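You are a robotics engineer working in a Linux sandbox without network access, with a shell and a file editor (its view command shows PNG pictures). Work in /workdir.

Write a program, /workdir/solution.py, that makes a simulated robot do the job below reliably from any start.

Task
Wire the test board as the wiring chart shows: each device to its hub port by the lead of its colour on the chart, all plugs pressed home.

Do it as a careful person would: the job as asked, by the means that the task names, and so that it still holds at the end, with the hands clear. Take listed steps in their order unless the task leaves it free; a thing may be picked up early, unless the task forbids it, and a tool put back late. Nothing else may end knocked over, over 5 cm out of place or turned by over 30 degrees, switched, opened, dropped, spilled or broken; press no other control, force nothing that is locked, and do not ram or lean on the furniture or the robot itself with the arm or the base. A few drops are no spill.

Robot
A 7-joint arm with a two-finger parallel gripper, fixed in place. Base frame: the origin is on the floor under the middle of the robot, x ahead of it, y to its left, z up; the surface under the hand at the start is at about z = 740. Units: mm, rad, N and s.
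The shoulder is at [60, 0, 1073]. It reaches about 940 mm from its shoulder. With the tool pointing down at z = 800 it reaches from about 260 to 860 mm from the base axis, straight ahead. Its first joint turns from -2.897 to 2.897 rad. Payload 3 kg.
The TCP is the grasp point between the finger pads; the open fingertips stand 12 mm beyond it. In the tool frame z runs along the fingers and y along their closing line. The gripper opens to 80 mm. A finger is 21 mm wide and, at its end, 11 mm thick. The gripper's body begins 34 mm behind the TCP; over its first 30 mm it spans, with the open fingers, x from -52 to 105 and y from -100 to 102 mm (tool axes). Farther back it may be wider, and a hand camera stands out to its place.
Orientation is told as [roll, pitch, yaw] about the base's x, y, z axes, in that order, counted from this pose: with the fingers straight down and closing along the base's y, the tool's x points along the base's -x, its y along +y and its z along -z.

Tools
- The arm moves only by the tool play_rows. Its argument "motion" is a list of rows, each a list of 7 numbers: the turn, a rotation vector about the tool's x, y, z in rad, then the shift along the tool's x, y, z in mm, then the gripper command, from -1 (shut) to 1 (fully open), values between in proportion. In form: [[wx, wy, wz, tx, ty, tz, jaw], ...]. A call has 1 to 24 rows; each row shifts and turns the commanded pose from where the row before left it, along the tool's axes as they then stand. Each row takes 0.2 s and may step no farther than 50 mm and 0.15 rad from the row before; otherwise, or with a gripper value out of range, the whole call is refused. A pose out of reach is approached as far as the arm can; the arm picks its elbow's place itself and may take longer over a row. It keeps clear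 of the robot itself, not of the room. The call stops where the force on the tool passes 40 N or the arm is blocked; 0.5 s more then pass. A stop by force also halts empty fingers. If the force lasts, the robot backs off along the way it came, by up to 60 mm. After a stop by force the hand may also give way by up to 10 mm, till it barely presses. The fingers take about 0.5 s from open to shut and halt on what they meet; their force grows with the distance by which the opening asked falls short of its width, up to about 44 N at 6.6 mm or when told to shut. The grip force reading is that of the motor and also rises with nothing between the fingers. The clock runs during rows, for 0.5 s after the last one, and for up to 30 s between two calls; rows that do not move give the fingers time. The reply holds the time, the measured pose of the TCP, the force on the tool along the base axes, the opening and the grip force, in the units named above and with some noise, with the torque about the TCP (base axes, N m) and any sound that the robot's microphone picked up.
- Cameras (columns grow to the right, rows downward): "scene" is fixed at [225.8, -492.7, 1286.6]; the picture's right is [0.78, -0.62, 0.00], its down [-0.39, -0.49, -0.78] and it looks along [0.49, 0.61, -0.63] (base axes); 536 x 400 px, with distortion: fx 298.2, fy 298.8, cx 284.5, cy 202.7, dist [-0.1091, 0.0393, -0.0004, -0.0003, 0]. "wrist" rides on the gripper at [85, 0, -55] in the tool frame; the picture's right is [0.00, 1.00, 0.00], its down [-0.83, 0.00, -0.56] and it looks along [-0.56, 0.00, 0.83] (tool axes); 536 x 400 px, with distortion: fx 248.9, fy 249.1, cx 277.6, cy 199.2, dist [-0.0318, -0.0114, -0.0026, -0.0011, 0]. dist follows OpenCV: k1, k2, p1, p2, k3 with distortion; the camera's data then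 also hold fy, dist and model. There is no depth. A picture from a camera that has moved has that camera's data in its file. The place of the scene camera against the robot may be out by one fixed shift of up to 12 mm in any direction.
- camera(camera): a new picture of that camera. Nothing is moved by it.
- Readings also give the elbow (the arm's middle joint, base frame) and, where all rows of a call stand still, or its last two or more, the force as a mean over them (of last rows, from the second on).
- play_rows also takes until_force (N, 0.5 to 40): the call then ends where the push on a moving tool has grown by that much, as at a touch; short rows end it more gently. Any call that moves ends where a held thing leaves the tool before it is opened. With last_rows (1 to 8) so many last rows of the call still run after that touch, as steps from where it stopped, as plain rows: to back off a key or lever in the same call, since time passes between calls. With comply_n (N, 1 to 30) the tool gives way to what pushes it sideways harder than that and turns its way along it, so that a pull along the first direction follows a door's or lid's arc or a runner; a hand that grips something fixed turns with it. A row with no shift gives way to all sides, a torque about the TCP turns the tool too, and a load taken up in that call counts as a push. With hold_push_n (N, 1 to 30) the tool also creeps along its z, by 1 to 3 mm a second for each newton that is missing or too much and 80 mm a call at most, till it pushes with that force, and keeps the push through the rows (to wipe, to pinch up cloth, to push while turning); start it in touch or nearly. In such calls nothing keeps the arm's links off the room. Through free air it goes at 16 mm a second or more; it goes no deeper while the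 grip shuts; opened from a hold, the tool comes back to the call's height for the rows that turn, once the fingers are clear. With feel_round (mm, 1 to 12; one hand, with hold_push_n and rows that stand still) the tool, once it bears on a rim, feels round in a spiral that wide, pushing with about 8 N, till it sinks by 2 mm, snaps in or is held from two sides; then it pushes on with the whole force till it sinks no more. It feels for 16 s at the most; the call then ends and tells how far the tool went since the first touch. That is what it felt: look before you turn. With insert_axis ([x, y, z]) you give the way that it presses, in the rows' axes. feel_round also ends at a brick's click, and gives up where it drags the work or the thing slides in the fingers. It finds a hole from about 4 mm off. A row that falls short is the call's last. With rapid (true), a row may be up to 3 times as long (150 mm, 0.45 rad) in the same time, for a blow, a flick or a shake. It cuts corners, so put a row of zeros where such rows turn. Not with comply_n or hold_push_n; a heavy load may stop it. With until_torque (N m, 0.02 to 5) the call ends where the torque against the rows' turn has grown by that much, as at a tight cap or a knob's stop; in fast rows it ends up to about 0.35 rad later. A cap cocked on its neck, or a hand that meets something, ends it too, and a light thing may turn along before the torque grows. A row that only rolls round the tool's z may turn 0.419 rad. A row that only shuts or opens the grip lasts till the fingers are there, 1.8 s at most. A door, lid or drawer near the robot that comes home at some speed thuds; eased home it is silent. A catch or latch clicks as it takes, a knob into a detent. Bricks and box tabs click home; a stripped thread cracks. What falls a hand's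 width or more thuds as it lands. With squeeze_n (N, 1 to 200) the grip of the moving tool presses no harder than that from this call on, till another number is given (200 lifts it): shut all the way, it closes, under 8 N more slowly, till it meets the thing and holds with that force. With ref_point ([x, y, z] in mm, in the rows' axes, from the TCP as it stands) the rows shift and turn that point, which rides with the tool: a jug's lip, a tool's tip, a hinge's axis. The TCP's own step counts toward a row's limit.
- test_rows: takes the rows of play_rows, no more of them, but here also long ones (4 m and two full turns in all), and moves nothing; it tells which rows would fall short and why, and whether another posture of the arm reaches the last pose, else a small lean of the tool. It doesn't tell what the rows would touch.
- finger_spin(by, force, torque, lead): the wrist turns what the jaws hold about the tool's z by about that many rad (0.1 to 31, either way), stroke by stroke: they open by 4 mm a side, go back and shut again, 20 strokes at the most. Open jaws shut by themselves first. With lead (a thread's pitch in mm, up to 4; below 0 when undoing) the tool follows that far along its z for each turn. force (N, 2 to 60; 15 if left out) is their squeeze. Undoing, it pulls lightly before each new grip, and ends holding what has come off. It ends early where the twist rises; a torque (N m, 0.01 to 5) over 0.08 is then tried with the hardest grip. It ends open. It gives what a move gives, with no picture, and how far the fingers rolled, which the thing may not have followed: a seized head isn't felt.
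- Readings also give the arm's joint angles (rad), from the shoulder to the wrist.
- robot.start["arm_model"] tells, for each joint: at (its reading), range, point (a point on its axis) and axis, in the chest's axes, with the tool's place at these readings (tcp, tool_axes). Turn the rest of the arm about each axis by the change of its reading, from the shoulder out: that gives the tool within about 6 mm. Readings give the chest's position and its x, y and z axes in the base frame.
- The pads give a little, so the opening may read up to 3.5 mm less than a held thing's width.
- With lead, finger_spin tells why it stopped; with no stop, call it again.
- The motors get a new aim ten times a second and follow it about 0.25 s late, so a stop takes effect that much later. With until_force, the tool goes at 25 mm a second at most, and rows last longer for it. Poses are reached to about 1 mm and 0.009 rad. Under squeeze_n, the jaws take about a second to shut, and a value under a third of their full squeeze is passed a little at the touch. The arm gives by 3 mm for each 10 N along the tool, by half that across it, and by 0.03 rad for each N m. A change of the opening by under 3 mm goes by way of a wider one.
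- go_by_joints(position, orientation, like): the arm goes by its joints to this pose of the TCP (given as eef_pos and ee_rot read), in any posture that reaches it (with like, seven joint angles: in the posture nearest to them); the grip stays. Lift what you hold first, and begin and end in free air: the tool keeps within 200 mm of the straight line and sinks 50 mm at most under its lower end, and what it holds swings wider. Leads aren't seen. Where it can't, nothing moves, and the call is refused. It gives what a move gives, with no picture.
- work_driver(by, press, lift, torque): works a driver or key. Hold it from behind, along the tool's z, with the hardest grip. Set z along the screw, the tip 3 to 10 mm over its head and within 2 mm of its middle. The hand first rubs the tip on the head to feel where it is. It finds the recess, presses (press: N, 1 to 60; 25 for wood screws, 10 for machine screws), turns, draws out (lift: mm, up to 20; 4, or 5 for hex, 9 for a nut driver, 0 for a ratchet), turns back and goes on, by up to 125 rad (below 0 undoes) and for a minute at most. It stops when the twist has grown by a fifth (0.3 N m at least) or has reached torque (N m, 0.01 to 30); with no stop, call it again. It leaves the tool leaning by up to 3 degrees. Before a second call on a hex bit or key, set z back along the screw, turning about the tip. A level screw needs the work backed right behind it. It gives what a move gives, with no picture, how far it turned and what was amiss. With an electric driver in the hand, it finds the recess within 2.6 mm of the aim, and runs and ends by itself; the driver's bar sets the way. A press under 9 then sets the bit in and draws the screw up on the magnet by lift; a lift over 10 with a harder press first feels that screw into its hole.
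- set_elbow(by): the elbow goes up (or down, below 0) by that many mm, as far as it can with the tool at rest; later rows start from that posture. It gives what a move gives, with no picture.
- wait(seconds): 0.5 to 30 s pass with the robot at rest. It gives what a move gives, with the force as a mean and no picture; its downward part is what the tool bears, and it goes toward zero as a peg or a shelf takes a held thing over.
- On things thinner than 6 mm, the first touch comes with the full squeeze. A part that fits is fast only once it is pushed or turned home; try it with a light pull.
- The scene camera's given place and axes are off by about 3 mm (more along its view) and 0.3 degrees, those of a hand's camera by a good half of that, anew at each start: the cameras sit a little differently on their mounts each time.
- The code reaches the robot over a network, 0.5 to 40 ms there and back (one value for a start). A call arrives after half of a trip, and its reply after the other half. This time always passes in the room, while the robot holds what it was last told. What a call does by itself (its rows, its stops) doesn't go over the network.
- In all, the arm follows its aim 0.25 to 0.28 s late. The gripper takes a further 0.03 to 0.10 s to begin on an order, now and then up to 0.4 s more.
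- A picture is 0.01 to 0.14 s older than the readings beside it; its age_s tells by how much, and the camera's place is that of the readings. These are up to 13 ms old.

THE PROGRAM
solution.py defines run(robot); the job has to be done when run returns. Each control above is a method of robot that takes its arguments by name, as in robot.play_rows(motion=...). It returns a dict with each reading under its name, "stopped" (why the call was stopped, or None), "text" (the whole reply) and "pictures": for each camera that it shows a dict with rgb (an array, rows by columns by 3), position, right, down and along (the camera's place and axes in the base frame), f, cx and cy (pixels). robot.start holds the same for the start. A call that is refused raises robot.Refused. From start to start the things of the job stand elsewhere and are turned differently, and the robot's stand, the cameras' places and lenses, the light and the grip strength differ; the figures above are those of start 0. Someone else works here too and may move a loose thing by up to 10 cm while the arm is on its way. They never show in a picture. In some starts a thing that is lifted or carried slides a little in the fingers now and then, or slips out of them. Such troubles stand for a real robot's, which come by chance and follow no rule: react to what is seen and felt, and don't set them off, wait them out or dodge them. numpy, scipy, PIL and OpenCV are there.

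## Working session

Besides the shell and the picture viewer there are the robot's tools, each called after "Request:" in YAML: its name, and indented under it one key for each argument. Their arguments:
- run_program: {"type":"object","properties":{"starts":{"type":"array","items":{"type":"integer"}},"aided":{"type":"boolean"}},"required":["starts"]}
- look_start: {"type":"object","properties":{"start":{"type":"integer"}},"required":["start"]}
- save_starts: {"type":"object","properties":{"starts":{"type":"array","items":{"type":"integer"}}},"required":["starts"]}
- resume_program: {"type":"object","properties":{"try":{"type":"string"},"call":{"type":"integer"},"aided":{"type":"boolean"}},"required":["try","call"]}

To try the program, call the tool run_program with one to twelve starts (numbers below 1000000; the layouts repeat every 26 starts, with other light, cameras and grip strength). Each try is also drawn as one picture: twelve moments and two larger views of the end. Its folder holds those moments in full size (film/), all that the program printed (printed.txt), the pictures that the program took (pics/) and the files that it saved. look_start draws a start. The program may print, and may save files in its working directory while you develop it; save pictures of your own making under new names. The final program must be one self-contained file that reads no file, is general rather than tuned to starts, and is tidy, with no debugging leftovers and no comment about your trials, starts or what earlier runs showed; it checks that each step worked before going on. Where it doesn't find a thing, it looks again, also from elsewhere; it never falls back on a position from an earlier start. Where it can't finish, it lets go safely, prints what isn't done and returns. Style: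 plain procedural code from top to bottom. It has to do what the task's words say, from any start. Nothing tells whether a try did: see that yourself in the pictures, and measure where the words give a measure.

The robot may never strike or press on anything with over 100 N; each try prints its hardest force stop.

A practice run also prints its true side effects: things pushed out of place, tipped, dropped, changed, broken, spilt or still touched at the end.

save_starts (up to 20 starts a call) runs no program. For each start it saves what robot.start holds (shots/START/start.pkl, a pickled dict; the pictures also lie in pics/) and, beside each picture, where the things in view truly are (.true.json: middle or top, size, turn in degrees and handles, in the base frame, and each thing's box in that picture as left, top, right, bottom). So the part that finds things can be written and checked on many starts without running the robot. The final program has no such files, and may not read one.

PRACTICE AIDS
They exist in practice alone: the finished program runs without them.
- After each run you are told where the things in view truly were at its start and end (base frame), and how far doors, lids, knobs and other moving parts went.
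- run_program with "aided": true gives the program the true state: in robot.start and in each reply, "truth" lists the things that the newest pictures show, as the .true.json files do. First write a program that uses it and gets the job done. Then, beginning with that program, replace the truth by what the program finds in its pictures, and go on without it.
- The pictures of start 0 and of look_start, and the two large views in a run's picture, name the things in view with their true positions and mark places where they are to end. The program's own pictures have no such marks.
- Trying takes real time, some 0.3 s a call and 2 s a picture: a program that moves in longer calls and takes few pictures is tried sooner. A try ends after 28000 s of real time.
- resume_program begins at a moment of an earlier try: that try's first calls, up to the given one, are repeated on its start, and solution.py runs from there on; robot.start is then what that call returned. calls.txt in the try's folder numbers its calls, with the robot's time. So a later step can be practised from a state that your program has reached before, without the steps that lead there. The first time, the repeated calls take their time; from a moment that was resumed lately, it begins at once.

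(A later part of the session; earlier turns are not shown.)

```bash
cd /workdir && cat src/d_board.py src/e_plug.py src/f_hand.py
```

```text
# ---------------------------------------------------------------- board and chart

def match_hub(view, table):
    """Looks for the hub's row of four ports; gives the score, the board's origin and its yaw."""
    u, v = grid((-88, 89, 2), (16, -29, -2))
    template = np.zeros(u.shape, np.float32)
    for port in (-69, -23, 23, 69):
        r = np.hypot(u - port, v)
        template[r < 9.5] = 1.0
        template[r < 5.5] = 0.35
        template[(abs(u - port) < 5) & (abs(v + 22) < 8)] = 0.6
    template = cv2.GaussianBlur(template, (0, 0), 0.9)
    along = view["axes"][2]
    middle = view["position"] + along * (table + BOX_TOP - view["position"][2]) / along[2]
    x, y = grid((-500, 501, 2), (500, -501, -2))
    plan = sample(view["grey"], project(view, middle + np.stack([x, y, 0 * x], -1)))
    best = (-1.0, None, None)
    for yaw in azimuth(middle) + np.arange(-75, 76, 2.5):
        turned = cv2.warpAffine(plan, cv2.getRotationMatrix2D((250, 250), 90 - yaw, 1), (501, 501))
        _, score, _, (i, j) = cv2.minMaxLoc(correlate(turned, template))
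        if score > best[0]:
            best = (score, middle + np.array([2 * i - 412, 484 - 2 * j, -BOX_TOP]) @ board_axes(yaw), yaw)
    return best


def spot_socket(view, name, reach):
    """The pixel where concentric rings lie near the socket's expected place, or None."""
    u0, v0 = SOCKETS[name]
    u, v = grid((-reach - 11, reach + 11.1, 0.5), (-reach - 11, reach + 11.1, 0.5))
    pixels = project(view, from_board(u0 + u, v0 + v, BOX_TOP))
    if sample(view["open"], pixels).min() < 0.5:
        return None
    patch = sample(view["grey"], pixels)
    patch -= patch.mean()
    radius = np.hypot(*grid((-11, 11.1, 0.5), (-11, 11.1, 0.5)))
    weight = ((radius < 11) / np.maximum(radius, 3)).astype(np.float32)
    weight /= weight.sum()
    mean, square = (cv2.matchTemplate(a, weight, cv2.TM_CCORR) for a in (patch, patch * patch))
    between = -mean * mean
    for ring in range(11):
        band = weight * (radius.astype(int) == ring)
        between += cv2.matchTemplate(patch, band, cv2.TM_CCORR) ** 2 / band.sum()
    roundness = cv2.GaussianBlur(between / (square - mean * mean + 20), (0, 0), 0.7)
    _, score, _, (i, j) = cv2.minMaxLoc(roundness)
    return pixels[j + 22, i + 22] if score > 0.6 else None


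def corrected(view, error):
    """The view with the camera's mounting error (shift and turn in the tool's axes) taken out."""
    turn = Rotation.from_rotvec(view["tool"] @ error[3:]).as_matrix()
    return dict(view, position=view["position"] + view["tool"] @ error[:3], axes=view["axes"] @ turn.T)


def fit_board(views):
    """Fits the board's place and the camera's mounting error to the sockets; tells whether they agree."""
    error = np.zeros(6)
    for reach in (10, 4):
        seen = [(view, name, spot_socket(corrected(view, error), name, reach)) for view in views for name in SOCKETS]
        seen = [s for s in seen if s[2] is not None]
        if len(seen) < 12:
            return False

        def misses(x):
            off = [project(corrected(view, x[4:]), x[:3] + np.array([*SOCKETS[name], BOX_TOP]) @ board_axes(x[3]))
                   - pixel for view, name, pixel in seen]
            return np.r_[np.ravel(off) / 0.4, x[4:7] / 2.0, x[7:] / 0.003]

        fit = least_squares(misses, np.r_[state["origin"], state["yaw"], error], loss="soft_l1",
                            x_scale=[1, 1, 1, 0.2, 1, 1, 1, 0.003, 0.003, 0.003])
        state["origin"], state["yaw"], error = fit.x[:3], fit.x[3], fit.x[4:]
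    state["camera error"] = error
    state["dbg"] = (len(seen), fit.fun[:-6] * 0.4, seen)
    return np.median(abs(fit.fun[:-6])) < 2


def find_board(robot):
    """Sweeps the table for the board, then measures it from several sides; gives those views, or None."""
    table = TABLE_HEIGHT
    bearings = sorted(range(-135, 136, 45), key=lambda bearing: abs(bearing - azimuth(state["tcp"]) - 10))
    move(robot, [(np.r_[state["tcp"][:2], table + 360], state["tool"])])
    for reach, bearing in itertools.product((520, 400), bearings):
        arc = np.linspace(azimuth(state["tcp"]), bearing, 5)[1:]
        move(robot, [(reach * heading(a) + (table + 360) * UP, tool_axes(a, 5)) for a in arc])
        score, origin, yaw = match_hub(look(robot), table)
        if score > 0.5:
            state["origin"], state["yaw"] = origin, yaw
            views = [look_from(robot, 0, -170, 300, 5)]
            score, state["origin"], state["yaw"] = match_hub(views[0], table)
            if score > 0.5 and np.linalg.norm(state["origin"] - origin) < 15:
                views += [look_from(robot, *place) for place in BOARD_VIEWS]
                if fit_board(views):
                    return [corrected(view, state["camera error"]) for view in views]
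    return None


def chart_pixels(view, chart, across, up):
    """Pixels of points on the chart, which leans back by 30 degrees from its foot at (u, v, yaw)."""
    axes = board_axes(state["yaw"] + chart[2])
    foot = from_board(chart[0], chart[1], 0)
    return project(view, foot + across[..., None] * axes[0] + up[..., None] * (0.5 * axes[1] + 0.866 * UP))


def find_chart(view):
    """The chart's foot (u, v, yaw) and the score of its match."""
    across, up = grid((-196, 197, 4), (236, 11, -4))
    template = np.zeros(across.shape, np.float32)
    for row in CHART_ROWS:
        template[(abs(up - row + 10) < 5) & (abs(across + 17) < 108)] = 0.4
        template[(abs(up - row) < 20) & (abs(across - 141) < 50)] = 0.3
        template[(abs(up - row) < 20) & (abs(across + 151) < 25)] = 1.0
    ink = cv2.GaussianBlur(255 - view["rgb"].min(2).astype(np.float32), (0, 0), 1.2)
    ink[view["open"] == 0] = np.median(ink)
    across, up = grid((-396, 397, 4), (236, 11, -4))
    best = (-1.0, None)
    for v, yaw in itertools.product(range(40, 300, 6), range(-36, 37, 3)):
        strip = sample(ink, chart_pixels(view, (0, v, yaw), across, up), float(np.median(ink[::8, ::8])))
        _, score, _, (i, _) = cv2.minMaxLoc(correlate(strip, template))
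        if score > best[0]:
            shift = (4 * i - 200) * heading(yaw)
            best = (score, (shift[0], v + shift[1], yaw))
    return best


def lettering(word):
    """The word as it fills a tag on the chart, at a pixel for each mm."""
    letters = []
    for letter in word:
        ink = cv2.putText(np.zeros((80, 80), np.uint8), letter, (10, 65), cv2.FONT_HERSHEY_SIMPLEX, 2, 255, 8)
        left, top, width, height = cv2.boundingRect(ink)
        letters.append(cv2.resize(ink[top:top + height, left - 1:left + width + 1], (width, 50)))
    ink = cv2.resize(np.hstack(letters).astype(np.float32), (83, 20), interpolation=cv2.INTER_AREA)
    return cv2.GaussianBlur(np.pad(ink, 3), (0, 0), 1.2)


def pair_up(costs):
    """The best column for each row of costs, no two alike, and by how much that beats the next best choice."""
    totals = sorted((costs[range(4), order].sum(), order) for order in itertools.permutations(range(4)))
    return totals[0][1], totals[1][0] - totals[0][0]


def read_chart(robot):
    """The lead's colour for each socket: a row's line gives the lead, the word on its tag the device."""
    for place in ((0, -170, 250, -36), (-70, -150, 200, -40), (70, -150, 300, -30)):
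        view = look_from(robot, *place)
        score, chart = find_chart(view)
        tints, words = [], []
        for row in CHART_ROWS:
            line = sample(view["rgb"], chart_pixels(view, chart, *grid((-110, 80, 3), (row - 12, row - 7, 1))))
            red, green, blue = np.median(line, (0, 1)) * state["balance"] + 8
            tints.append(np.log([red / green, blue / green]))
            tag = -sample(view["grey"], chart_pixels(view, chart, *grid((86, 203, 1), (row + 21, row - 21, -1))))
            words.append([correlate(tag, lettering(name), noise=2).max() for name in DEVICES])
        leads, lead_margin = pair_up(np.linalg.norm(np.array(tints)[:, None] - LINE_TINTS, axis=2))
        devices, device_margin = pair_up(-np.array(words))
        state["dbg"] = (score, chart, tints, words, lead_margin, device_margin)
        if score > 0.5 and lead_margin > 0.2 and device_margin > 0.1:
            state["chart"] = chart
            return {socket: COLOURS[leads[i]] for i in range(4) for socket in (f"port {i + 1}", DEVICES[devices[i]])}
    return None


# ---------------------------------------------------------------- seeing plugs

def ramp(x, zero, one):
    return np.clip((x - zero) / (one - zero), 0, 1)


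def shades(view):
    """Maps from 0 to 1 of how much each pixel looks like a lead's colour, the table or metal."""
    if "shades" not in view:
        rgb = cv2.GaussianBlur(view["rgb"].astype(np.float32), (0, 0), 0.8) * state["balance"] + 8
        r, b = np.log(rgb[..., 0] / rgb[..., 1]), np.log(rgb[..., 2] / rgb[..., 1])
        green = state["table tint"]
        like_table = ((r * green[0] + b * green[1]) / (green @ green), abs(r * green[1] - b * green[0]) / np.hypot(*green))
        table = ramp(like_table[0], 0.3, 0.6) * ramp(like_table[1], 0.16, 0.1)
        usual = np.median(rgb[..., 1][table >= np.quantile(table, 0.97)])
        lit, weight = (cv2.GaussianBlur(a, (0, 0), 7) for a in (table * rgb[..., 1], table))
        nearby = np.minimum((lit + 0.03 * usual) / (weight + 0.03), usual)
        plate = project(view, from_board(*grid((-271, 272, 20.8), (-49.5, 68, 19.4)), 6)).clip(-300, 900).reshape(-1, 2)
        cv2.fillConvexPoly(nearby, cv2.convexHull(plate.astype(np.int32)), 1.07 * float(usual))
        light = rgb[..., 1] / np.minimum(nearby, 215)
        red = ramp(r + 0.4 * np.minimum(b, 0), 0.18, 0.36)
        grey = ramp(np.hypot(r, b), 0.2, 0.1) * (1 - table)
        view["shades"] = {"red": red, "yellow": ramp(b, -0.13, -0.23) * ramp(r, -0.06, 0.02) * (1 - red),
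                          "blue": ramp(b - r, 0.2, 0.36) * ramp(b, 0.04, 0.14), "white": grey * ramp(light, 0.92, 1.22),
                          "table": table, "metal": grey * ramp(light, 0.35, 0.6)}
        view["tones"] = cv2.GaussianBlur(np.sqrt(view["rgb"].astype(np.float32) + 8), (0, 0), 0.6)
    return view["shades"]


def plug_pixels(view, middles, axes, marks):
    """Pixels of marks (along the plug, sideways, toward the camera) on each of many plug poses."""
    side = unit(np.cross(axes, view["position"] - middles))
    return project(view, middles[:, None] + marks @ np.stack([axes, side, np.cross(side, axes)], 1))


def marks_at(along, sideways, radius=0.0):
    return np.array([(s, t, np.sqrt(max(radius ** 2 - t ** 2, 0))) for s in along for t in sideways])


PATCHES = (marks_at((-12, -8, -4, 0, 3), (-4.2, 0, 4.2), 6.9),  # coloured body
           marks_at((-18, -22, -26, -31), (0,)),              # neck and cable
           marks_at((8.5, 13), (-4.2, 0, 4.2), 7.4),          # metal ring
           marks_at((-10, -4, 2, 10), (-10.5, 10.5)),         # beside the body
           marks_at((-22, -27), (-7, 7)),                     # beside the neck
           np.vstack([marks_at((22,), (-6.5, 6.5)), marks_at((31, 35), (0,))]))   # beyond the ring


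def colour_score(view, colour, middles, axes):
    """How well the colours around each plug pose are those of a plug (0 where it is out of sight)."""
    maps = shades(view)
    pixels = plug_pixels(view, middles, axes, np.vstack(PATCHES))
    cuts = np.cumsum([len(p) for p in PATCHES])[:-1]
    body, neck, ring, flank, shoulder, beyond = (p.mean(1) for p in np.split(sample(maps[colour], pixels), cuts, 1))
    metal = sample(maps["metal"], pixels[:, cuts[1]:cuts[2]]).mean(1)
    if colour != "white":
        metal = (metal + 1 - ring) / 2
    parts = (body, body, 0.2 + 0.8 * neck, metal, 1 - 0.8 * flank, 1 - 0.7 * shoulder, 1 - 0.7 * beyond)
    return np.prod(np.maximum(parts, 0.01), 0) ** (1 / 3) * (sample(view["open"], pixels[:, :cuts[2]]).mean(1) > 0.9)


def plug_outline():
    """Points on a plug's edges in runs of four, with the direction across each edge."""
    points, normals = [], []
    for (s0, r0), (s1, r1) in (((18, 2.8), (23, 2.8)), ((6.5, 7.4), (15, 7.4)), ((-3.5, 6.9), (4, 6.9)),
                               ((-13, 6.9), (-5.5, 6.9)), ((-17.5, 4.1), (-14.7, 6.2)), ((-25, 3.1), (-19, 3.4))):
        for sign, share in itertools.product((-1, 1), np.linspace(0, 1, 4)):
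            points.append((s0 + share * (s1 - s0), sign * (r0 + share * (r1 - r0)), 0))
            normals.append(unit(np.array([r0 - r1, sign * (s1 - s0), 0])))
    for a in np.radians(np.linspace(-40, 40, 4)):
        points.append((23.2 + 2.8 * np.cos(a), 2.8 * np.sin(a), 0))
        normals.append((np.cos(a), np.sin(a), 0))
    near, far = np.linspace(-62, 62, 20), np.r_[np.linspace(112, 148, 4), np.linspace(212, 248, 4)]
    for s, arc in ((5.5, near), (16, near[[0, 1, 2, 4, 5, 8, 11, 14, 15, 17, 18, 19]]), (16, far)):
        for a in np.radians(arc):
            points.append((s, PLUG_RADIUS * np.sin(a), PLUG_RADIUS * np.cos(a)))
            normals.append((1, 0, 0))
    return np.array(points), np.array(normals)


OUTLINE = plug_outline()


def edge_score(view, middles, axes, width=0.8):
    """How much contrast lies across the edges of each plug pose, from 0 to 1."""
    shades(view)
    points, normals = OUTLINE
    step = width * np.linalg.norm(view["position"] - middles.mean(0)) / view["f"] * normals
    inner, outer = (sample(view["tones"], plug_pixels(view, middles, axes, points + k * step)) for k in (-1, 1))
    contrast = np.linalg.norm((outer - inner).reshape(len(middles), -1, 4, 3).mean(2), axis=2)
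    return (contrast / (contrast + 2.5 * width)).mean(1)


def plug_score(views, colour, middles, axes, edges=True):
    """The mean score in the two views that show each pose best."""
    scores = np.array([colour_score(view, colour, middles, axes) for view in views])
    if edges:
        scores = scores * (0.5 + np.array([edge_score(view, middles, axes) for view in views]))
    return np.sort(scores, 0)[-2:].mean(0)


def refine_plug(views, plug, flat, spread=3.0):
    """Fits a plug's pose to the views, either lying flat on the table or free in space."""
    def poses(x):
        height = np.full(len(x), PLUG_RADIUS) if flat else np.maximum(x[:, 3], PLUG_RADIUS)
        return from_board(x[:, 0], x[:, 1], height), heading(x[:, 2], 0 if flat else x[:, 4])

    u, v, h = to_board(plug["middle"])
    start = [u, v, azimuth(plug["axis"]), h, 90 - angle(plug["axis"], UP)][:3 if flat else 5]
    best, score = climb(lambda x: plug_score(views, plug["colour"], *poses(x)), start,
                        (spread * np.array([1, 1, 3, 1.3, 4]))[:len(start)], rounds=6 if flat else 9, batch=96)
    middle, axis = poses(best[None])
    return dict(plug, middle=middle[0], axis=axis[0], flat=flat, score=score)


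def plug_guesses(views, colour):
    """Rough poses along the sight lines to patches of the colour that are as thick as a plug."""
    heights = np.array([7.4, 14, 22, 30, 38, 45, 55, 66, 80])
    axes = heading(*grid((0, 360, 18), (-60, 31, 30))).reshape(-1, 3)
    ahead = 1 if colour == "white" else 5
    guesses = []
    for view in views:
        mask = ((shades(view)[colour] > 0.5) & (view["open"] > 0)).astype(np.uint8)
        depth = cv2.GaussianBlur(cv2.distanceTransform(mask, cv2.DIST_L2, 5), (0, 0), 1.0)
        for row, column in np.argwhere((depth > 1.8) & (depth == cv2.dilate(depth, np.ones((9, 9))))):
            line = sight_line(view, (column, row))
            reach = (state["origin"][2] + heights - view["position"][2]) / min(line[2], -0.2)
            places = view["position"] + reach[:, None] * line
            u, v, _ = to_board(places[2])
            radius = depth[row, column] * reach[2] * (line @ view["axes"][2]) / view["f"]
            if abs(u) < 480 and -420 < v < 110 and 3.2 < radius < 10:
                alone = colour_score(view, colour, places[2] + ahead * axes, axes)
                if alone.max() > 0.55:
                    likely = np.tile(axes[np.argsort(-alone)[:16]], (len(places), 1))
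                    middles = np.repeat(places, 16, 0) + ahead * likely
                    scores = plug_score(views, colour, middles, likely, edges=False)
                    best = np.argmax(scores)
                    guesses.append({"colour": colour, "middle": middles[best], "axis": likely[best], "score": scores[best]})
    return sorted(guesses, key=lambda plug: -plug["score"])


def find_plugs(views, colour):
    """Plugs of that colour, the surest first."""
    tried, found = [], []
    for guess in plug_guesses(views, colour):
        if guess["score"] < 0.5 or len(tried) == 5:
            break
        if all(np.linalg.norm(guess["middle"] - other) > 14 for other in tried):
            tried.append(guess["middle"])
            fits = []
            for sign in (1, -1) if colour == "white" else (1,):
                free = refine_plug(views, dict(guess, axis=sign * guess["axis"]), flat=False)
                flat = refine_plug(views, free, flat=True, spread=1.5)
                fits.append(flat if flat["score"] > free["score"] - 0.03 else free)
            found.append(max(fits, key=lambda plug: plug["score"]))
    found.sort(key=lambda plug: -plug["score"])
    return [plug for i, plug in enumerate(found)
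            if all(np.linalg.norm(plug["middle"] - better["middle"]) > 13 for better in found[:i])]


def learn_colours(views):
    """Takes the white balance from the board's grey plate and the table's tint from the ground before it."""
    def median_colour(u, v, h):
        seen = []
        for view in views:
            pixels = project(view, from_board(u, v, h))
            seen.append(sample(view["rgb"], pixels)[sample(view["open"], pixels) > 0.9].astype(np.float32) + 4)
        seen = np.vstack(seen)
        return np.median(seen / seen[:, 1:2], 0)

    state["balance"] = 1 / median_colour(*grid((-250, 250, 4), (-47, -41, 2)), 6)
    table = median_colour(*grid((-220, 220, 5), (-220, -70, 5)), 0) * state["balance"]
    state["table tint"] = np.log(table[[0, 2]]).astype(np.float32)


def held_slide(view, middle, axis):
    """How far the plug between the fingers is seen to have slid along its axis, and how clearly it is seen."""
    slide, across, side = np.array(list(itertools.product(np.arange(-10, 10.1, 0.4), (-2, 0, 2), (-0.4, 0, 0.4, 0.8)))).T
    middles = middle + np.stack([slide, across, side], 1) @ np.array([axis, np.cross(axis, (0, 1, 0)), (0, 1, 0)])
    scores = edge_score(view, view["tcp"] + middles @ view["tool"].T, np.tile(view["tool"] @ axis, (len(slide), 1)), 1.0)
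    best = np.argmax(scores - 0.004 * abs(slide))
    return slide[best], scores[best]


def seated_plug(views, socket, colour):
    """How far a plug of that colour stands proud of its seat, by the end of its body; None if none is seen."""
    rises = np.arange(-4, 12.1, 0.1)
    middles, axes = from_board(*SOCKETS[socket], SEATED + rises), np.tile(-UP, (len(rises), 1))
    body_end = marks_at((5.8 if colour == "white" else 4.1,), (-3, -1.5, 0, 1.5, 3), 7.1)
    weights = {"red": (1, -0.5, -0.5), "yellow": (0.6, 0.4, -1), "blue": (-1, 0, 1), "white": (0.33, 0.33, 0.33)}[colour]
    found = []
    for view in views:
        pixels = plug_pixels(view, middles, axes, body_end)
        if np.linalg.norm(view["position"] - middles[0]) > 260 or sample(view["open"], pixels).min() < 0.5:
            continue
        rgb = sample(view["rgb"].astype(np.float32), pixels).mean(1) * state["balance"] + 8
        profile = cv2.GaussianBlur((rgb if colour == "white" else np.log(rgb)) @ np.array(weights)[:, None], (0, 0), 5)[:, 0]
        steps = (profile[20:] - profile[:-20]) / max(np.quantile(profile, 0.9), 0.2)
        pose = middles[[10 + np.argmax(steps)]], axes[:1]
        body = plug_pixels(view, *pose, PATCHES[0])
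        grey = sample(view["grey"], body)
        likeness = 1.2 - 10 * grey.std() / grey.mean() if colour == "white" else sample(shades(view)[colour], body).mean()
        state["dbg"] += [(rises[10 + np.argmax(steps)], steps.max(), likeness, edge_score(view, *pose)[0])]
        if steps.max() > 0.15 and likeness > 0.6 and edge_score(view, *pose)[0] > 0.24:
            found.append(rises[10 + np.argmax(steps)])
    return min((rise for rise in found if rise > -1.5), default=None)
```

```bash
cd /workdir && cat src/g_plan.py
```

```text
# ---------------------------------------------------------------- maps and plans

MAP_U, MAP_V = grid((-560, 561, 2), (-440, 441, 2))


def on_map(layer, points):
    return sample(layer, (to_board(points)[..., :2] - (MAP_U[0, 0], MAP_V[0, 0])) / 2)


def widen(layer, mm):
    return cv2.dilate(layer, cv2.getStructuringElement(cv2.MORPH_ELLIPSE, (mm + 1, mm + 1)))


def distance_from(mask):
    return 2 * np.minimum(cv2.distanceTransform((~mask).astype(np.uint8), cv2.DIST_L2, 5), 500)


def map_board(seated):
    """A map of the heights of the board, its devices, the seated plugs and the chart."""
    heights = 6.0 * ((abs(MAP_U) < 271) & (MAP_V > -51) & (MAP_V < 67))
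    heights[(abs(MAP_U) < 95) & (abs(MAP_V) < 32)] = BOX_TOP
    for (u, _), fitting in zip(map(SOCKETS.get, DEVICES), (60, 54, 58, 66)):
        heights[(abs(MAP_U - u) < 28) & (MAP_V > -37) & (MAP_V < 51)] = BOX_TOP
        heights[(abs(MAP_U - u) < 19) & (MAP_V > 15) & (MAP_V < 52)] = fitting
    for u, v in map(SOCKETS.get, seated):
        heights[np.hypot(MAP_U - u, MAP_V - v) < 8] = 90
    u, v, yaw = state["chart"]
    across, back = (heading(yaw + a)[0] * (MAP_U - u) + heading(yaw + a)[1] * (MAP_V - v) for a in (0, 90))
    return np.maximum(heights, (abs(across) < 215) * np.clip(1.73 * (back + 8), 0, 275)).astype(np.float32)


def map_plugs(plugs):
    heights = np.zeros(MAP_U.shape, np.float32)
    beads = [(*to_board(plug["middle"] + s * plug["axis"]), radius) for plug in plugs
             for s, radius in ((-22, 4), (-10, 7), (-3, 7), (4, 7), (11, 7), (22, 4))]
    for u, v, h, radius in sorted(beads, key=lambda bead: bead[2] + bead[3]):
        cv2.circle(heights, (round(4 * (u - MAP_U[0, 0])), round(4 * (v - MAP_V[0, 0]))), 4 * radius + 2, h + radius, -1, shift=3)
    return heights


def map_table(views, board, plugs):
    """Maps of the heights of all that must not be touched, of the way to the table's edge and of each cable."""
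    pixels = [project(view, from_board(MAP_U, MAP_V, 3.0)) for view in views]
    seen = np.array([sample(view["open"], p) > 0.9 for view, p in zip(views, pixels)])

    def layers(shade):
        return np.sort([sample(shades(view)[shade], p) * s for view, p, s in zip(views, pixels, seen)], 0)

    bare = layers("table")[-1] > 0.5
    count, patches, stats, _ = cv2.connectedComponentsWithStats(bare.astype(np.uint8))
    wide = np.isin(patches, 1 + np.flatnonzero(stats[1:count, cv2.CC_STAT_AREA] > 1500))
    top = cv2.fillConvexPoly(np.zeros(bare.shape, np.uint8), cv2.convexHull(np.argwhere(wide)[:, ::-1]), 1) > 0
    covered = top & ~bare & seen.any(0) & ~((abs(MAP_U) < 280) & (MAP_V > -62)) & (widen(map_plugs(plugs), 4) == 0)
    bulky = distance_from(distance_from(~covered) > 9.5) < 13
    cables = {colour: layers(colour)[-2] * (top & ~bulky & ((abs(MAP_U) > 300) | (MAP_V < -42))) for colour in COLOURS}
    cables["white"] *= widen(board, 4) == 0
    return {"solid": np.maximum(board, np.float32(32) * bulky), "edge": distance_from(~top), "cables": cables}


def lies_over(upper, lower):
    """How clearly one cable's map fills a gap in the other's."""
    points = np.argwhere(upper > 0.6)[:, None, ::-1]
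    if len(points) == 0:
        return 0.0
    ways = heading(np.arange(0, 180, 6))[:, :2]
    ends = [np.min([sample(lower, points + k * ways) for k in (-far, -near, near, far)], 0).max(1)
            for near, far in ((3.5, 5.5), (7, 9), (11, 13))]
    gap = np.max(ends, 0) - sample(widen(lower, 2), points)[:, 0]
    return float(gap.max())


def clutter(maps, plugs, own):
    """Heights of the other leads' cables and of all loose plugs but this one."""
    cables = np.max([maps["cables"][colour] for colour in COLOURS if colour != own["colour"]], 0) > 0.5
    cables &= widen(map_plugs([own]), 2) == 0
    return np.maximum(np.float32(5) * cables, map_plugs([plug for plug in plugs if plug is not own]))


def hand_points(opening):
    """Points on the fingers, with the way they close, and on the rest of the hand; in the tool's axes."""
    fingers = [(x, side * y, z) for x in (-10.5, 0, 10.5) for side in (-1, 1) for z in (12, 2)
               for y in (min(9, opening), opening / 2, opening / 2 + 5.5, opening / 2 + 11.5)]
    fingers += [(x, side * (opening / 2 + y), z) for x in (-11.8, 0, 11.8) for side in (-1, 1)
                for y, z in ((15, -4), (22, -8), (22, -12), (23, -17), (26, -25), (30, -33))]
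    body = [(x, y, z) for x, z in ((-33, -35), (-11, -35), (11, -35), (33, -35), (-38, -50), (-38, -70), (-38, -95), (33, -65))
            for y in range(-100, 101, 20)]
    body += [(-43, y, z) for y in (-65, -45, 45, 65) for z in (-44, -70, -95)]
    body += [(x, y, z) for x, z in ((-52, -49), (-52, -75), (-52, -100), (65, -47), (85, -47), (103, -45))
             for y in (-24, 0, 24)]
    body += [(*(55 * heading(a)[:2]), z) for a in range(0, 360, 30) for z in (-110, -160, -210, -260)]
    return np.array(fingers, float), np.array(body, float)


def headroom(layer, tcps, tools, points):
    """For each hand pose, the least height of the points over the map."""
    placed = tcps[:, None] + points @ tools.transpose(0, 2, 1)
    return (placed[..., 2] - state["origin"][2] - on_map(layer, placed)).min(1)


def grip_places(middle, axis, tools, along, depth):
    """The TCPs with which the fingertips reach that deep past the plug's axis."""
    inward = unit(tools[..., 2] - (tools[..., 2] @ axis)[..., None] * axis)
    corner = 12 * np.sum(tools[..., 2] * inward, -1) + 10.5 * abs(np.sum(tools[..., 0] * inward, -1))
    return middle + np.multiply.outer(along, axis) + (depth - corner)[..., None] * inward


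def suits_arm(tcps, tools, margin=0.0):
    """Whether the wrist is within the arm's reach and the hand's yaw within the last joint's range."""
    flange = tcps - 207 * tools[..., 2] - SHOULDER
    along = np.sum(flange * tools[..., 2], -1)
    wrist = np.hypot(along, np.sqrt(np.sum(flange * flange, -1) - along * along) - 88)
    return (wrist < 705 - margin) & (abs(wrist_twist(tcps, tools)) < 150 - margin)


def wrist_twist(tcps, tools):
    """Degrees from the middle of the last joint's range."""
    return (azimuth(tools[..., 1]) - azimuth(tcps - SHOULDER) + 45) % 360 - 180


def beside_board(middles, margin=0):
    """Whether a plug there can only be gripped with the palm over the sockets."""
    u, v, _ = to_board(middles).T
    return (abs(u) < 305 + margin) & (v > -112 - margin)


def rate_poses(maps, plugs, plug, tcps, tools, opening, margin=2):
    """For each pose of the hand at the plug, a cost for what it comes close to; endless where it is barred."""
    fingers, body = hand_points(opening)
    soft = clutter(maps, plugs, plug)
    free = (suits_arm(tcps, tools) & (headroom(widen(maps["solid"], margin), tcps, tools, fingers) > -0.3)
            & (headroom(widen(maps["solid"], 8), tcps, tools, body) > 2))
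    snag = np.minimum(headroom(soft, tcps, tools, fingers), 0) + np.minimum(headroom(widen(soft, 8), tcps, tools, body) - 3, 0)
    costs = abs(wrist_twist(tcps, tools)) / 30 + overhang(tcps, tools, state["seated"]) - 12 * snag
    tried = [tool for colour, place, tool in state["tried"]
             if colour == plug["colour"] and np.linalg.norm(place - plug["middle"]) < 12]
    for tool in tried:
        costs += 25 + 45 * (abs(tools - tool).max((1, 2)) < 0.25)
    hanging = to_board(plug["middle"])[1] < -100 and on_map(widen(maps["edge"], 8), plug["middle"][None, None]).item() == 0
    return np.where(free & (len(tried) < 6 and not hanging), costs, np.inf)


def plan_grips(maps, plugs, plug):
    """Ways to take the plug. A slanted grip serves to plug it in, any other only to lay it elsewhere."""
    axis, dip = plug["axis"], 90 - angle(plug["axis"], -UP)
    rolls = (0, -2, 2) + tuple(range(-170, 180, 20)) * int(dip > 30)
    slanted = [(180, min(GRIP_PITCH - less - dip, 52), roll, -4.5, 6.7) for less in (0, 4) for roll in rolls]
    plain = itertools.product((0, 180), (0, 18, 32, -12, -26), (0, -7, 7, -13, 13, -19, 19, -30, 30), (-3, 7, -9),
                              (6.7, 5, 3.5, 2))
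    flip, lean, roll, along, depth = np.array(slanted + list(plain), float).T
    direct = (np.arange(len(flip)) < len(slanted)) & (abs(lean + dip - GRIP_PITCH) < 6)
    tools = Rotation.from_rotvec(np.radians(roll)[:, None] * axis).as_matrix() @ tool_axes(azimuth(axis) + flip, lean)
    tcps = grip_places(plug["middle"], axis, tools, along, depth)
    base = (np.where(direct, 0, 40) + abs(lean - direct * lean[0]) / 4 + abs(roll * np.cos(np.radians(dip))) / 3
            + abs(along + 3) / 2 + 7 * (6.7 - depth))
    grips = []
    for opening in (32, 21):
        costs = base + (32 - opening) / 3 + rate_poses(maps, plugs, plug, tcps, tools, opening)
        grips += [{"cost": costs[i], "tcp": tcps[i], "tool": tools[i], "opening": opening, "depth": depth[i],
                   "direct": direct[i]} for i in np.flatnonzero(costs < np.inf)]
    return grips


def plan_drags(maps, plugs, plug):
    """Ways to draw the plug off the board with shut fingers: raked from behind, or rolled under the fingertips."""
    back = unit(np.cross(UP, plug["axis"]))
    back *= np.sign(back @ heading(state["yaw"]))
    if back @ heading(state["yaw"]) < 0.5 or not beside_board(plug["middle"]):
        return []
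    drags = []
    for cost, lean, behind, rise, way in ((58, -28, 10, 0, 65), (60, -14, 10, 0, 65), (62, 0, 10, 0, 65),
                                          (76, -28, 6, 4.5, 65), (66, 0, -2, PLUG_RADIUS, 36)):
        tool = tool_axes(azimuth(back), lean)
        tcp = plug["middle"] + behind * back + rise * UP - tool @ (10.5, 0, 12)
        cost += rate_poses(maps, plugs, plug, tcp[None], tool[None], 0, margin=0)[0]
        if cost < np.inf and headroom(maps["solid"], tcp[None] - way * back, tool[None], np.vstack(hand_points(0))) > 0:
            drags.append({"cost": cost, "tcp": tcp, "tool": tool, "opening": 0, "direct": False, "way": way})
    return drags


def plan_spots(maps, plugs, plug, socket, anchor, span):
    """Free places and bearings, best first, to lay the plug for a slanted grip; its cable leads to the anchor."""
    u, v, veer = (a.ravel() for a in np.meshgrid(np.arange(-320, 321, 12), np.arange(-268, -99, 8), np.arange(-60, 61, 20)))
    middles = from_board(u, v, PLUG_RADIUS)
    length = np.linalg.norm((middles - anchor)[:, :2], axis=1)
    bearings = azimuth(middles - anchor) + veer
    keep = (length < span + 10) & (length > span - 170) & suits_arm(middles + 9 * UP, tool_axes(bearings + 180, GRIP_PITCH), 20)
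    middles, length, bearings, veer = middles[keep], length[keep], bearings[keep], veer[keep]
    if len(middles) == 0:
        return []
    turns = Rotation.from_euler("z", bearings, degrees=True).as_matrix()
    slant = tool_axes(180, GRIP_PITCH)
    tcps = middles + turns @ grip_places(np.zeros(3), heading(0), slant, -4.5, 6.7)
    spine = middles[:, None] + np.array([-45, -30, -15, 0, 15, 28])[:, None] * heading(bearings)[:, None]
    soft = clutter(maps, plugs, plug)
    room = (on_map(distance_from(soft > 0), spine) + (20, 14, 0, 0, 6, 12)).min(1)
    inside = on_map(maps["edge"], spine).min(1)
    costs = (2 * np.maximum(36 - room, 0) + 3 * np.maximum(35 - inside, 0) + 500 * (inside < 10)
             + abs(length - span + 35) / 4 + abs(veer) / 3 + np.linalg.norm(middles - state["tcp"], axis=1) / 12)
    costs += 30 * (headroom(widen(soft, 12), tcps, turns @ slant, hand_points(32)[1]) < 2)
    costs += overhang(tcps, turns @ slant, SOCKETS) + 100 * beside_board(middles, 12)
    if span == TETHER_SPAN:
        costs += angle(heading(bearings), from_board(*SOCKETS[socket], 0) - anchor) / 3
    for place in state["spots used"]:
        costs += 40 * (np.linalg.norm(middles - place, axis=1) < 40)
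    for margin, fine in ((10, 500), (26, 20), (40, 8)):
        costs += fine * (headroom(widen(maps["solid"], margin), tcps, turns @ slant, np.vstack(hand_points(32))) < 0)
    return [(middles[i], bearings[i]) for i in np.argsort(costs)[:60] if costs[i] < 500]


def other_end(plugs, plug):
    return next((other for other in plugs if other["colour"] == plug["colour"] and other is not plug), None)


def plan_socket(plugs, plug, wiring):
    """A cost and the socket for this plug, then where its cable leads and how far.

    The other end should be left lying well, and the ends must not cross: that twists the cable into a low loop.
    """
    free = [socket for socket in wiring if wiring[socket] == plug["colour"] and socket not in state["seated"]]
    if len(free) == 1:
        taken = next(socket for socket in state["seated"] if wiring[socket] == plug["colour"])
        return 0.0, free[0], from_board(*SOCKETS[taken], 0), TETHER_SPAN
    partner = other_end(plugs, plug)
    anchor = partner["middle"] if partner else plug["middle"] - 380 * plug["axis"]
    end, options = to_board(anchor)[:2], []
    for socket, other in itertools.permutations(free):
        hole = np.array(SOCKETS[socket])
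        span = np.linalg.norm(end - hole)
        _, left_at = hole + (end - hole) * min((TETHER_SPAN + 25) / span, 1.05)
        crossed = (hole[0] - SOCKETS[other][0]) * (to_board(plug["middle"])[0] - end[0]) < 0
        cost = max((TETHER_SPAN - span) / 4, (span - TETHER_SPAN) / 10) + max((left_at + 150) / 2, -3 * (left_at + 265), 0)
        options.append((cost + 150 * crossed, socket))
    towing = partner and beside_board(anchor, -35) and state["tows"].count(plug["colour"]) < 2
    return *min(options), anchor, TOW_SPAN if towing else LEAD_SPAN
```

```bash
cd /workdir && cat src/h_job.py
```

```text
# ---------------------------------------------------------------- handling

def holding():
    return 10.0 < state["opening"] < 16.5


def close_in(robot, views, plug, grip):
    """Looks at the plug again from close by and goes to just over it; gives the plug and the hand's pose, or None."""
    set_jaws(robot, grip["opening"])
    if not move(robot, route(grip["tcp"] + 65 * UP, grip["tool"], TRAVEL_HEIGHT)):
        return None
    close = look(robot)
    fitted = refine_plug([close] if plug["flat"] else [close, *views], plug, plug["flat"], spread=1.5)
    say("  close", plug_score([close], plug["colour"], fitted["middle"][None], fitted["axis"][None])[0], fitted["middle"] - plug["middle"], angle(fitted["axis"], plug["axis"]), truth_of(fitted))
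    if plug_score([close], plug["colour"], fitted["middle"][None], fitted["axis"][None])[0] < 0.62:
        return None
    turn = Rotation.from_rotvec(UP * np.cross(plug["axis"], fitted["axis"])[2]).as_matrix()
    tcp, tool = fitted["middle"] + turn @ (grip["tcp"] - plug["middle"]), turn @ grip["tool"]
    if move(robot, [(tcp + 14 * UP, tool)], step=25, until_force=12) and settle(robot, tcp + 14 * UP, tool):
        return fitted, tcp, tool
    return None


def take(robot, plug, tcp, tool, depth):
    """Goes down and grips the plug; gives its pose in the tool's axes, or None."""
    move(robot, [(tcp, tool)], step=4, until_force=10)
    if abs(state["tcp"][2] - tcp[2]) > 3.5 + max(depth - 5, 0):
        return None
    settle(robot, tcp, tool)
    set_jaws(robot, 0)
    say("  gripped", state["opening"], state["tcp"] - tcp)
    if not holding():
        return None
    middle = state["tool"].T @ (plug["middle"] - state["tcp"]) * (1, 0, 1)
    return [middle, unit(state["tool"].T @ plug["axis"] * (1, 0, 1))]


def drag(robot, tcp, tool, way):
    """Sets the shut fingertips down and draws them that far toward the camera's side under a light push."""
    forward = heading(azimuth(tool[:, 0]))
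    for shift in (0, 2, 4):
        move(robot, [(tcp + shift * forward, tool)], step=3, until_force=5)
        say("  drag", state["tcp"] - tcp)
        if state["tcp"][2] - tcp[2] < 8:
            rows = rows_through([(state["tcp"] + way * forward, tool)], 3.5, 0.1)
            note(robot.play_rows(motion=rows, hold_push_n=4, insert_axis=(tool.T @ -UP).tolist()))
            break
        move(robot, [(state["tcp"] + 3 * UP + 2 * forward, tool)])
    move(robot, [(state["tcp"] + 40 * UP, tool)], step=10)


def let_go(robot, way):
    """Opens the fingers a little and draws the hand away."""
    set_jaws(robot, max(state["opening"] + 12, 26))
    move(robot, [(state["tcp"] + way, state["tool"])], step=20)


def lay_down(robot, held, spots):
    """Lays the held plug flat on the first of the spots that the arm reaches, or else sets it down before the board."""
    middle, axis = held
    pitch = np.degrees(np.arctan2(axis[2], axis[0]))
    backward = abs(pitch) > 90
    lean = np.clip((pitch + 180 * backward + 180) % 360 - 180, -26, 52)
    u, v, h = to_board(state["tcp"])
    height = max(h + 10, 50) if v < -50 else CARRY_HEIGHT + 20
    move(robot, [(at_height(state["tcp"], max(h, 36)), state["tool"])], step=15)
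    yaw, present_lean, _ = tool_angles(state["tcp"], state["tool"])
    places = [(spot, tool_axes(bearing + 180 * (not backward), lean)) for spot, bearing in spots]
    places += [(from_board(0.8 * u, -170, 0), tool_axes(yaw, max(present_lean, least))) for least in (0, -25, -35)]
    for spot, tool in places:
        lowest = min((hand_points(26)[0] @ tool[2]).min(), *(tool[2] @ (middle + s * axis) - 7.4 for s in (-14, 18)))
        tcp = at_height(spot - tool @ middle, 1 - lowest)
        poses = route(tcp + 12 * UP, tool, height)
        if suits_arm(tcp, tool) and reachable(robot, poses):
            state["spots used"].append(spot)
            say("  lay", to_board(spot), azimuth(tool @ axis) - state["yaw"] + 90, lean, len(spots))
            if move(robot, poses, step=25):
                move(robot, [(tcp, tool)], step=4, until_force=6)
            break
    let_go(robot, 70 * UP)


def tow(robot, end):
    """Draws the held plug so far to the front that the lead's other end leaves the board; gives that end's new place."""
    state["tows"].append(end["colour"])
    side = 1 if end["axis"] @ heading(state["yaw"] - 90) + to_board(end["middle"])[0] / 100 < 0 else -1
    for slant in (45, 35, 25):
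        way = heading(state["yaw"] + 180 + side * (90 - slant))
        poses = [*way_up(CARRY_HEIGHT), (at_height(end["middle"] + TOW_SPAN * way, CARRY_HEIGHT), state["tool"])]
        if reachable(robot, poses):
            ok = move(robot, poses, step=25, until_force=8)
            say("TOW", robot.n, to_board(end["middle"]), to_board(state["tcp"]), ok, state["opening"])
            return state["tcp"] - LEAD_SPAN * way if ok else end["middle"]
    return end["middle"]


def draw_back(robot, views, maps, socket, colour):
    """Draws a lead that hangs from the socket over the table's edge back by its cable; tells whether it saw one."""
    hole, points = from_board(*SOCKETS[socket], 12.7), from_board(MAP_U, MAP_V, 12.7)
    points = points[(abs(maps["edge"] - 45) < 12) & (widen(maps["solid"], 56) == 0) & (MAP_V < -100)
                    & (np.linalg.norm(points - hole, axis=2) < 340)]
    if len(points) == 0:
        return False
    sightings = sum(sample(shades(view)[colour] * view["open"], project(view, points[None]))[0] > 0.6 for view in views)
    say("DRAW", robot.n, colour, sightings.sum(), (sightings > 1).sum())
    if sightings.sum() < 40:
        return False
    place = np.median(np.repeat(points, sightings, 0), 0)
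    tool = tool_axes(azimuth(hole - place), 0)
    aside = np.sqrt(max(np.sum((place - hole) ** 2) - 150 ** 2, 0))
    goal = min((SOCKETS[socket][0] + side * aside for side in (-1, 1)), key=lambda u: abs(u - to_board(place)[0]) + 2 * abs(u))
    say("  draw", to_board(place), goal)
    set_jaws(robot, 70)
    if move(robot, route(place + 60 * UP, tool, TRAVEL_HEIGHT)) and move(robot, [(place, tool)], step=10, until_force=8):
        settle(robot, place, tool)
        set_jaws(robot, 0)
        say("  cable", state["opening"])
        move(robot, [(place + 15 * UP, tool), (from_board(goal, -150, 25), tool)], step=15, until_force=6)
    let_go(robot, 70 * UP)
    return True


def check_grip(robot, held):
    """Looks at how the plug sits in the fingers; tells whether it can be plugged in like that."""
    if not holding():
        return False
    slide, clarity = held_slide(look(robot), *held)
    held[0] = held[0] + np.clip(slide, -4, 4) * held[1]
    say("  held", held[0], 90 - angle(held[1], UP), slide, clarity, truth_held())
    return clarity > 0.3 and abs(slide) < 4.5 and (np.array([10.5, 0, 12]) - held[0]) @ held[1] < 15.3


def upright_pose(held, tip, turn=0):
    """The hand's pose, reaching in from the front, that holds the plug upright with its tip there."""
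    tool = tool_axes(state["yaw"] + turn, -angle(held[1], UP))
    return tip - tool @ (held[0] + PLUG_TIP * held[1]), tool


def rock_in(robot, held, swing):
    """Pushes the held plug down and rocks it to and fro by that many rad."""
    rows = [[0, swing / 6 * sign, 0, 0, 0, 0, -1] for sign in [1] * 6 + [-1] * 12 + [1] * 6]
    return note(robot.play_rows(motion=rows, hold_push_n=18, insert_axis=(state["tool"].T @ -UP).tolist(),
                                ref_point=(held[0] + 22 * held[1]).tolist()))


def press_home(robot, held, hole):
    """Feels for the hole and presses; a plug that jams is rocked under the push. Tells whether it went in, and snapped."""
    reply = note(robot.play_rows(motion=[[0, 0, 0, 0, 0, 0, -1]] * 24, hold_push_n=18, feel_round=7,
                                 insert_axis=(state["tool"].T @ -UP).tolist()))
    tip = state["tcp"] + state["tool"] @ (held[0] + PLUG_TIP * held[1]) - hole
    say("  pressed", "snap" in reply["text"], tip @ board_axes(state["yaw"]).T)
    entered = holding() and np.hypot(*tip[:2]) < 3.5 and -11 < tip[2] < -4
    if entered and "snap" not in reply["text"]:
        reply = rock_in(robot, held, 0.12)
        say("  rocked", "snap" in reply["text"], to_board(state["tcp"] + state["tool"] @ (held[0] + PLUG_TIP * held[1])) - to_board(hole))
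    return entered, "snap" in reply["text"]


def leave_socket(robot, socket, colour):
    """Lets go of the plug in the socket and backs away; tells whether it is seen to sit home."""
    let_go(robot, -70 * state["tool"][:, 2])
    state["dbg"] = []
    rise = seated_plug([look(robot)], socket, colour)
    say("  SEATED" if rise is not None and rise < HOME else "DOUBT", socket, *state["dbg"])
    yaw = tool_angles(state["tcp"], state["tool"])[0]
    move(robot, [(state["tcp"] - 70 * heading(state["yaw"]) + 25 * UP, tool_axes(yaw, -25))])
    return rise is not None and rise < HOME


def grip_in_socket(robot, socket):
    """Shuts the fingers on the plug that stands in the socket; gives its pose in the tool's axes, or None."""
    axis = heading(0, GRIP_PITCH)
    held = -grip_places(np.zeros(3), axis, np.eye(3), -4.5, 6.7), axis
    tcp, tool = upright_pose(held, from_board(*SOCKETS[socket], SEATED - PLUG_TIP + 1.5))
    behind = tcp - 60 * tool[:, 2]
    set_jaws(robot, 32)
    if (move(robot, route(behind - 35 * heading(state["yaw"]), tool, 130) + [(behind, tool)])
            and move(robot, [(tcp, tool)], step=10, until_force=10) and settle(robot, tcp, tool)):
        set_jaws(robot, 0)
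    say("AGAIN", robot.n, socket, state["opening"])
    return held if holding() else None


def press_again(robot, socket, colour):
    """Pushes the plug in the socket home; tells whether there was one, and whether it sits home."""
    held = grip_in_socket(robot, socket)
    there = state["opening"] > 10
    if held is not None:
        rock_in(robot, held, 0.05)
    return there, leave_socket(robot, socket, colour)


def start_anew(robot, maps, plugs, socket, colour):
    """Pulls the plug from the socket and tows its lead off the board, as the other end can't be gripped where it is."""
    held = grip_in_socket(robot, socket)
    if held is None:
        state["doubt"] |= not leave_socket(robot, socket, colour)
        return
    move(robot, [(state["tcp"] + 25 * UP, state["tool"])], step=4)
    state["seated"].remove(socket)
    plug = {"colour": colour, "middle": from_board(*SOCKETS[socket], SEATED), "axis": -UP}
    end = other_end(plugs, plug)
    if end and beside_board(end["middle"]):
        anchor, span = tow(robot, end), LEAD_SPAN
    else:
        anchor, span = (end or plug)["middle"], TOW_SPAN
    lay_down(robot, held, plan_spots(maps, plugs, plug, socket, anchor, span))


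def plug_in(robot, held, socket):
    """Carries the held plug to the socket and presses it home; tells whether it snapped in."""
    hole, front = from_board(*SOCKETS[socket], BOX_TOP), -heading(state["yaw"])
    move(robot, [(state["tcp"] + 15 * UP, state["tool"])], step=15)
    if not (move(robot, way_up(CARRY_HEIGHT), step=25) and holding()):
        return False
    for turn in (0, 15, -15, 28, -28):
        poses = route(*upright_pose(held, hole + 70 * front + 25 * UP, turn), CARRY_HEIGHT)
        if reachable(robot, poses + [upright_pose(held, hole - 10 * UP, turn)]):
            break
    else:
        return False
    if not (move(robot, poses, step=30) and holding()):
        return False
    for _ in SWEEPS:
        if not (move(robot, [upright_pose(held, hole + 14 * UP, turn)], step=20) and check_grip(robot, held)):
            return False
        sweep = SWEEPS[state["presses"].count(socket) % len(SWEEPS)]
        state["presses"].append(socket)
        poses = [upright_pose(held, hole + np.array(offset) @ board_axes(state["yaw"]), turn) for offset in sweep]
        if not (move(robot, poses, step=6) and settle(robot, *poses[-1]) and holding()):
            return False
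        entered, snapped = press_home(robot, held, hole)
        if snapped:
            return True
        move(robot, [(state["tcp"] + 22 * UP, state["tool"])], step=4)
        if not entered:
            return False
    return False


# ---------------------------------------------------------------- the job

def loose_plugs(views, board, wiring):
    places = [from_board(*SOCKETS[socket], SEATED) for socket in state["seated"]]
    plugs = []
    for colour in COLOURS:
        wanted = sum(wiring[socket] == colour for socket in wiring if socket not in state["seated"])
        found = [plug for plug in (find_plugs(views, colour) if wanted else [])
                 if plug["score"] > 0.7 and all(np.linalg.norm(plug["middle"] - place) > 15 for place in places)
                 and to_board(plug["middle"])[2] > on_map(board, plug["middle"][None, None]).item() - 1]
        plugs += found[:wanted]
    return plugs


def choose(robot, maps, plugs, wiring):
    """The plug to take next, with its grip: first those beside the board, then a lead that is begun; last one under another."""
    options = []
    for plug in plugs:
        colour = plug["colour"]
        others = {other["colour"] for other in plugs} - {colour}
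        buried = sum(lies_over(maps["cables"][c], maps["cables"][colour])
                     > max(0.35, lies_over(maps["cables"][colour], maps["cables"][c])) for c in others)
        cost, _, _, span = plan_socket(plugs, plug, wiring)
        grips = sorted(plan_grips(maps, plugs, plug) + plan_drags(maps, plugs, plug), key=lambda grip: grip["cost"])
        say("  plug", colour, to_board(plug["middle"]), int(azimuth(plug["axis"]) - state["yaw"] + 90), "flat" if plug["flat"] else int(angle(plug["axis"], -UP)), plug["score"], "buried", buried, *plan_socket(plugs, plug, wiring)[:2], [(int(g["cost"]), g["direct"]) for g in grips[:1]])
        beside = beside_board(plug["middle"])
        extra = 40 * buried - 300 if beside else 40 * buried - 270 if span == TOW_SPAN else 120 * buried + cost
        extra += 200 * max(0.85 - plug["score"], 0)
        for grip in grips[:4] + [grip for grip in grips[4:] if not grip["direct"]][:12:3]:
            if span == TETHER_SPAN:
                grip["cost"] -= 150
            elif grip["direct"] and (beside or span == TOW_SPAN):
                grip.update(cost=grip["cost"] + 50, direct=False)
            options.append((grip["cost"] + extra, plug, grip))
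    for _, plug, grip in sorted(options, key=lambda option: option[0]):
        if reachable(robot, route(grip["tcp"], grip["tool"], TRAVEL_HEIGHT)):
            return plug, grip
    return None, None


def work_on(robot, views, maps, plugs, plug, grip, wiring):
    """Plugs that plug in, or lays it where it can be gripped for that."""
    _, socket, anchor, span = plan_socket(plugs, plug, wiring)
    say("TAKE", robot.n, plug["colour"], to_board(plug["middle"]), "->", socket if grip["direct"] else "aside", int(grip["cost"]), grip["opening"], grip.get("depth", grip.get("way")), tool_angles(grip["tcp"], grip["tool"]) - (state["yaw"], 0, 0))
    state["tried"].append((plug["colour"], plug["middle"], grip["tool"]))
    aim = close_in(robot, views, plug, grip)
    if aim and "way" in grip:
        drag(robot, *aim[1:], grip["way"])
        return
    held = aim and take(robot, *aim, grip["depth"])
    if held is None:
        say("MISS", robot.n, state["opening"], state["tcp"] - grip["tcp"])
        let_go(robot, 30 * UP)
    elif grip["direct"] and plug_in(robot, held, socket):
        state["seated"].add(socket)
        state["doubt"] |= not leave_socket(robot, socket, plug["colour"])
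    elif state["opening"] > 2:
        if span == TOW_SPAN:
            anchor, span = tow(robot, other_end(plugs, plug)), LEAD_SPAN
        lay_down(robot, held, plan_spots(maps, plugs, plug, socket, anchor, span))
    else:
        say("LOST", robot.n)
        let_go(robot, 30 * UP)


def inspect(robot, wiring):
    """Looks over the seated plugs, presses the doubtful ones and strikes off those that are out; gives those still in doubt."""
    pressed = set()
    for _ in range(3):
        state["doubt"] = False
        views = [look_from(robot, *place, height=130) for place in in_turn(SOCKET_VIEWS)]
        doubtful = set()
        for socket in sorted(state["seated"]):
            state["dbg"] = []
            rise = seated_plug(views, socket, wiring[socket])
            say("  inspect", socket, *state["dbg"])
            if rise is None or rise > HOME + 0.6 * (socket in pressed):
                doubtful.add(socket)
        if doubtful <= pressed:
            break
        for socket in sorted(doubtful, key=SOCKETS.get):
            there, home = press_again(robot, socket, wiring[socket])
            if not there:
                state["seated"].remove(socket)
            if not there or home:
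                doubtful.remove(socket)
            pressed.add(socket)
    return doubtful


def wire_up(robot, wiring):
    """Works plug by plug, looking over the table anew each time; gives the sockets that aren't known to be done."""
    places, doubtful = SURVEY_VIEWS, set()
    for _ in range(40):
        if state["doubt"] or len(state["seated"]) == len(wiring):
            doubtful = inspect(robot, wiring)
            if len(state["seated"]) == len(wiring):
                break
        views = [look_from(robot, *place) for place in in_turn(places)]
        board = map_board(state["seated"])
        plugs = loose_plugs(views, board, wiring)
        maps = map_table(views, board, plugs)
        say("SURVEY", robot.n, len(LOG) - 2, int(robot.clock))
        plug, grip = choose(robot, maps, plugs, wiring)
        if plug is not None:
            work_on(robot, views, maps, plugs, plug, grip, wiring)
        elif places != SURVEY_VIEWS:
            unfinished = {wiring[socket] for socket in wiring if socket not in state["seated"]}
            begun = [socket for socket in sorted(state["seated"]) if wiring[socket] in unfinished]
            if not begun:
                break
            if not draw_back(robot, views, maps, begun[0], wiring[begun[0]]):
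                start_anew(robot, maps, plugs, begun[0], wiring[begun[0]])
        places = SURVEY_VIEWS + SEARCH_VIEWS * (plug is None and places == SURVEY_VIEWS)
    return doubtful | (set(wiring) - state["seated"])


def run(robot):
    state.update({"jaw": 1.0, "camera error": np.zeros(6), "seated": set(), "doubt": False, "tried": [],
                  "presses": [], "tows": [], "spots used": []})
    note(robot.start)
    views = find_board(robot)
    if views is None:
        print("Not done: the test board was not found.")
        return
    learn_colours(views)
    wiring = read_chart(robot)
    if wiring is None:
        print("Not done: the wiring chart could not be read.")
        return
    left = wire_up(robot, wiring)
    unwind(robot)
    print("Not done: no plug is known to sit home in " + ", ".join(sorted(left)) if left else "The board is wired.")
```

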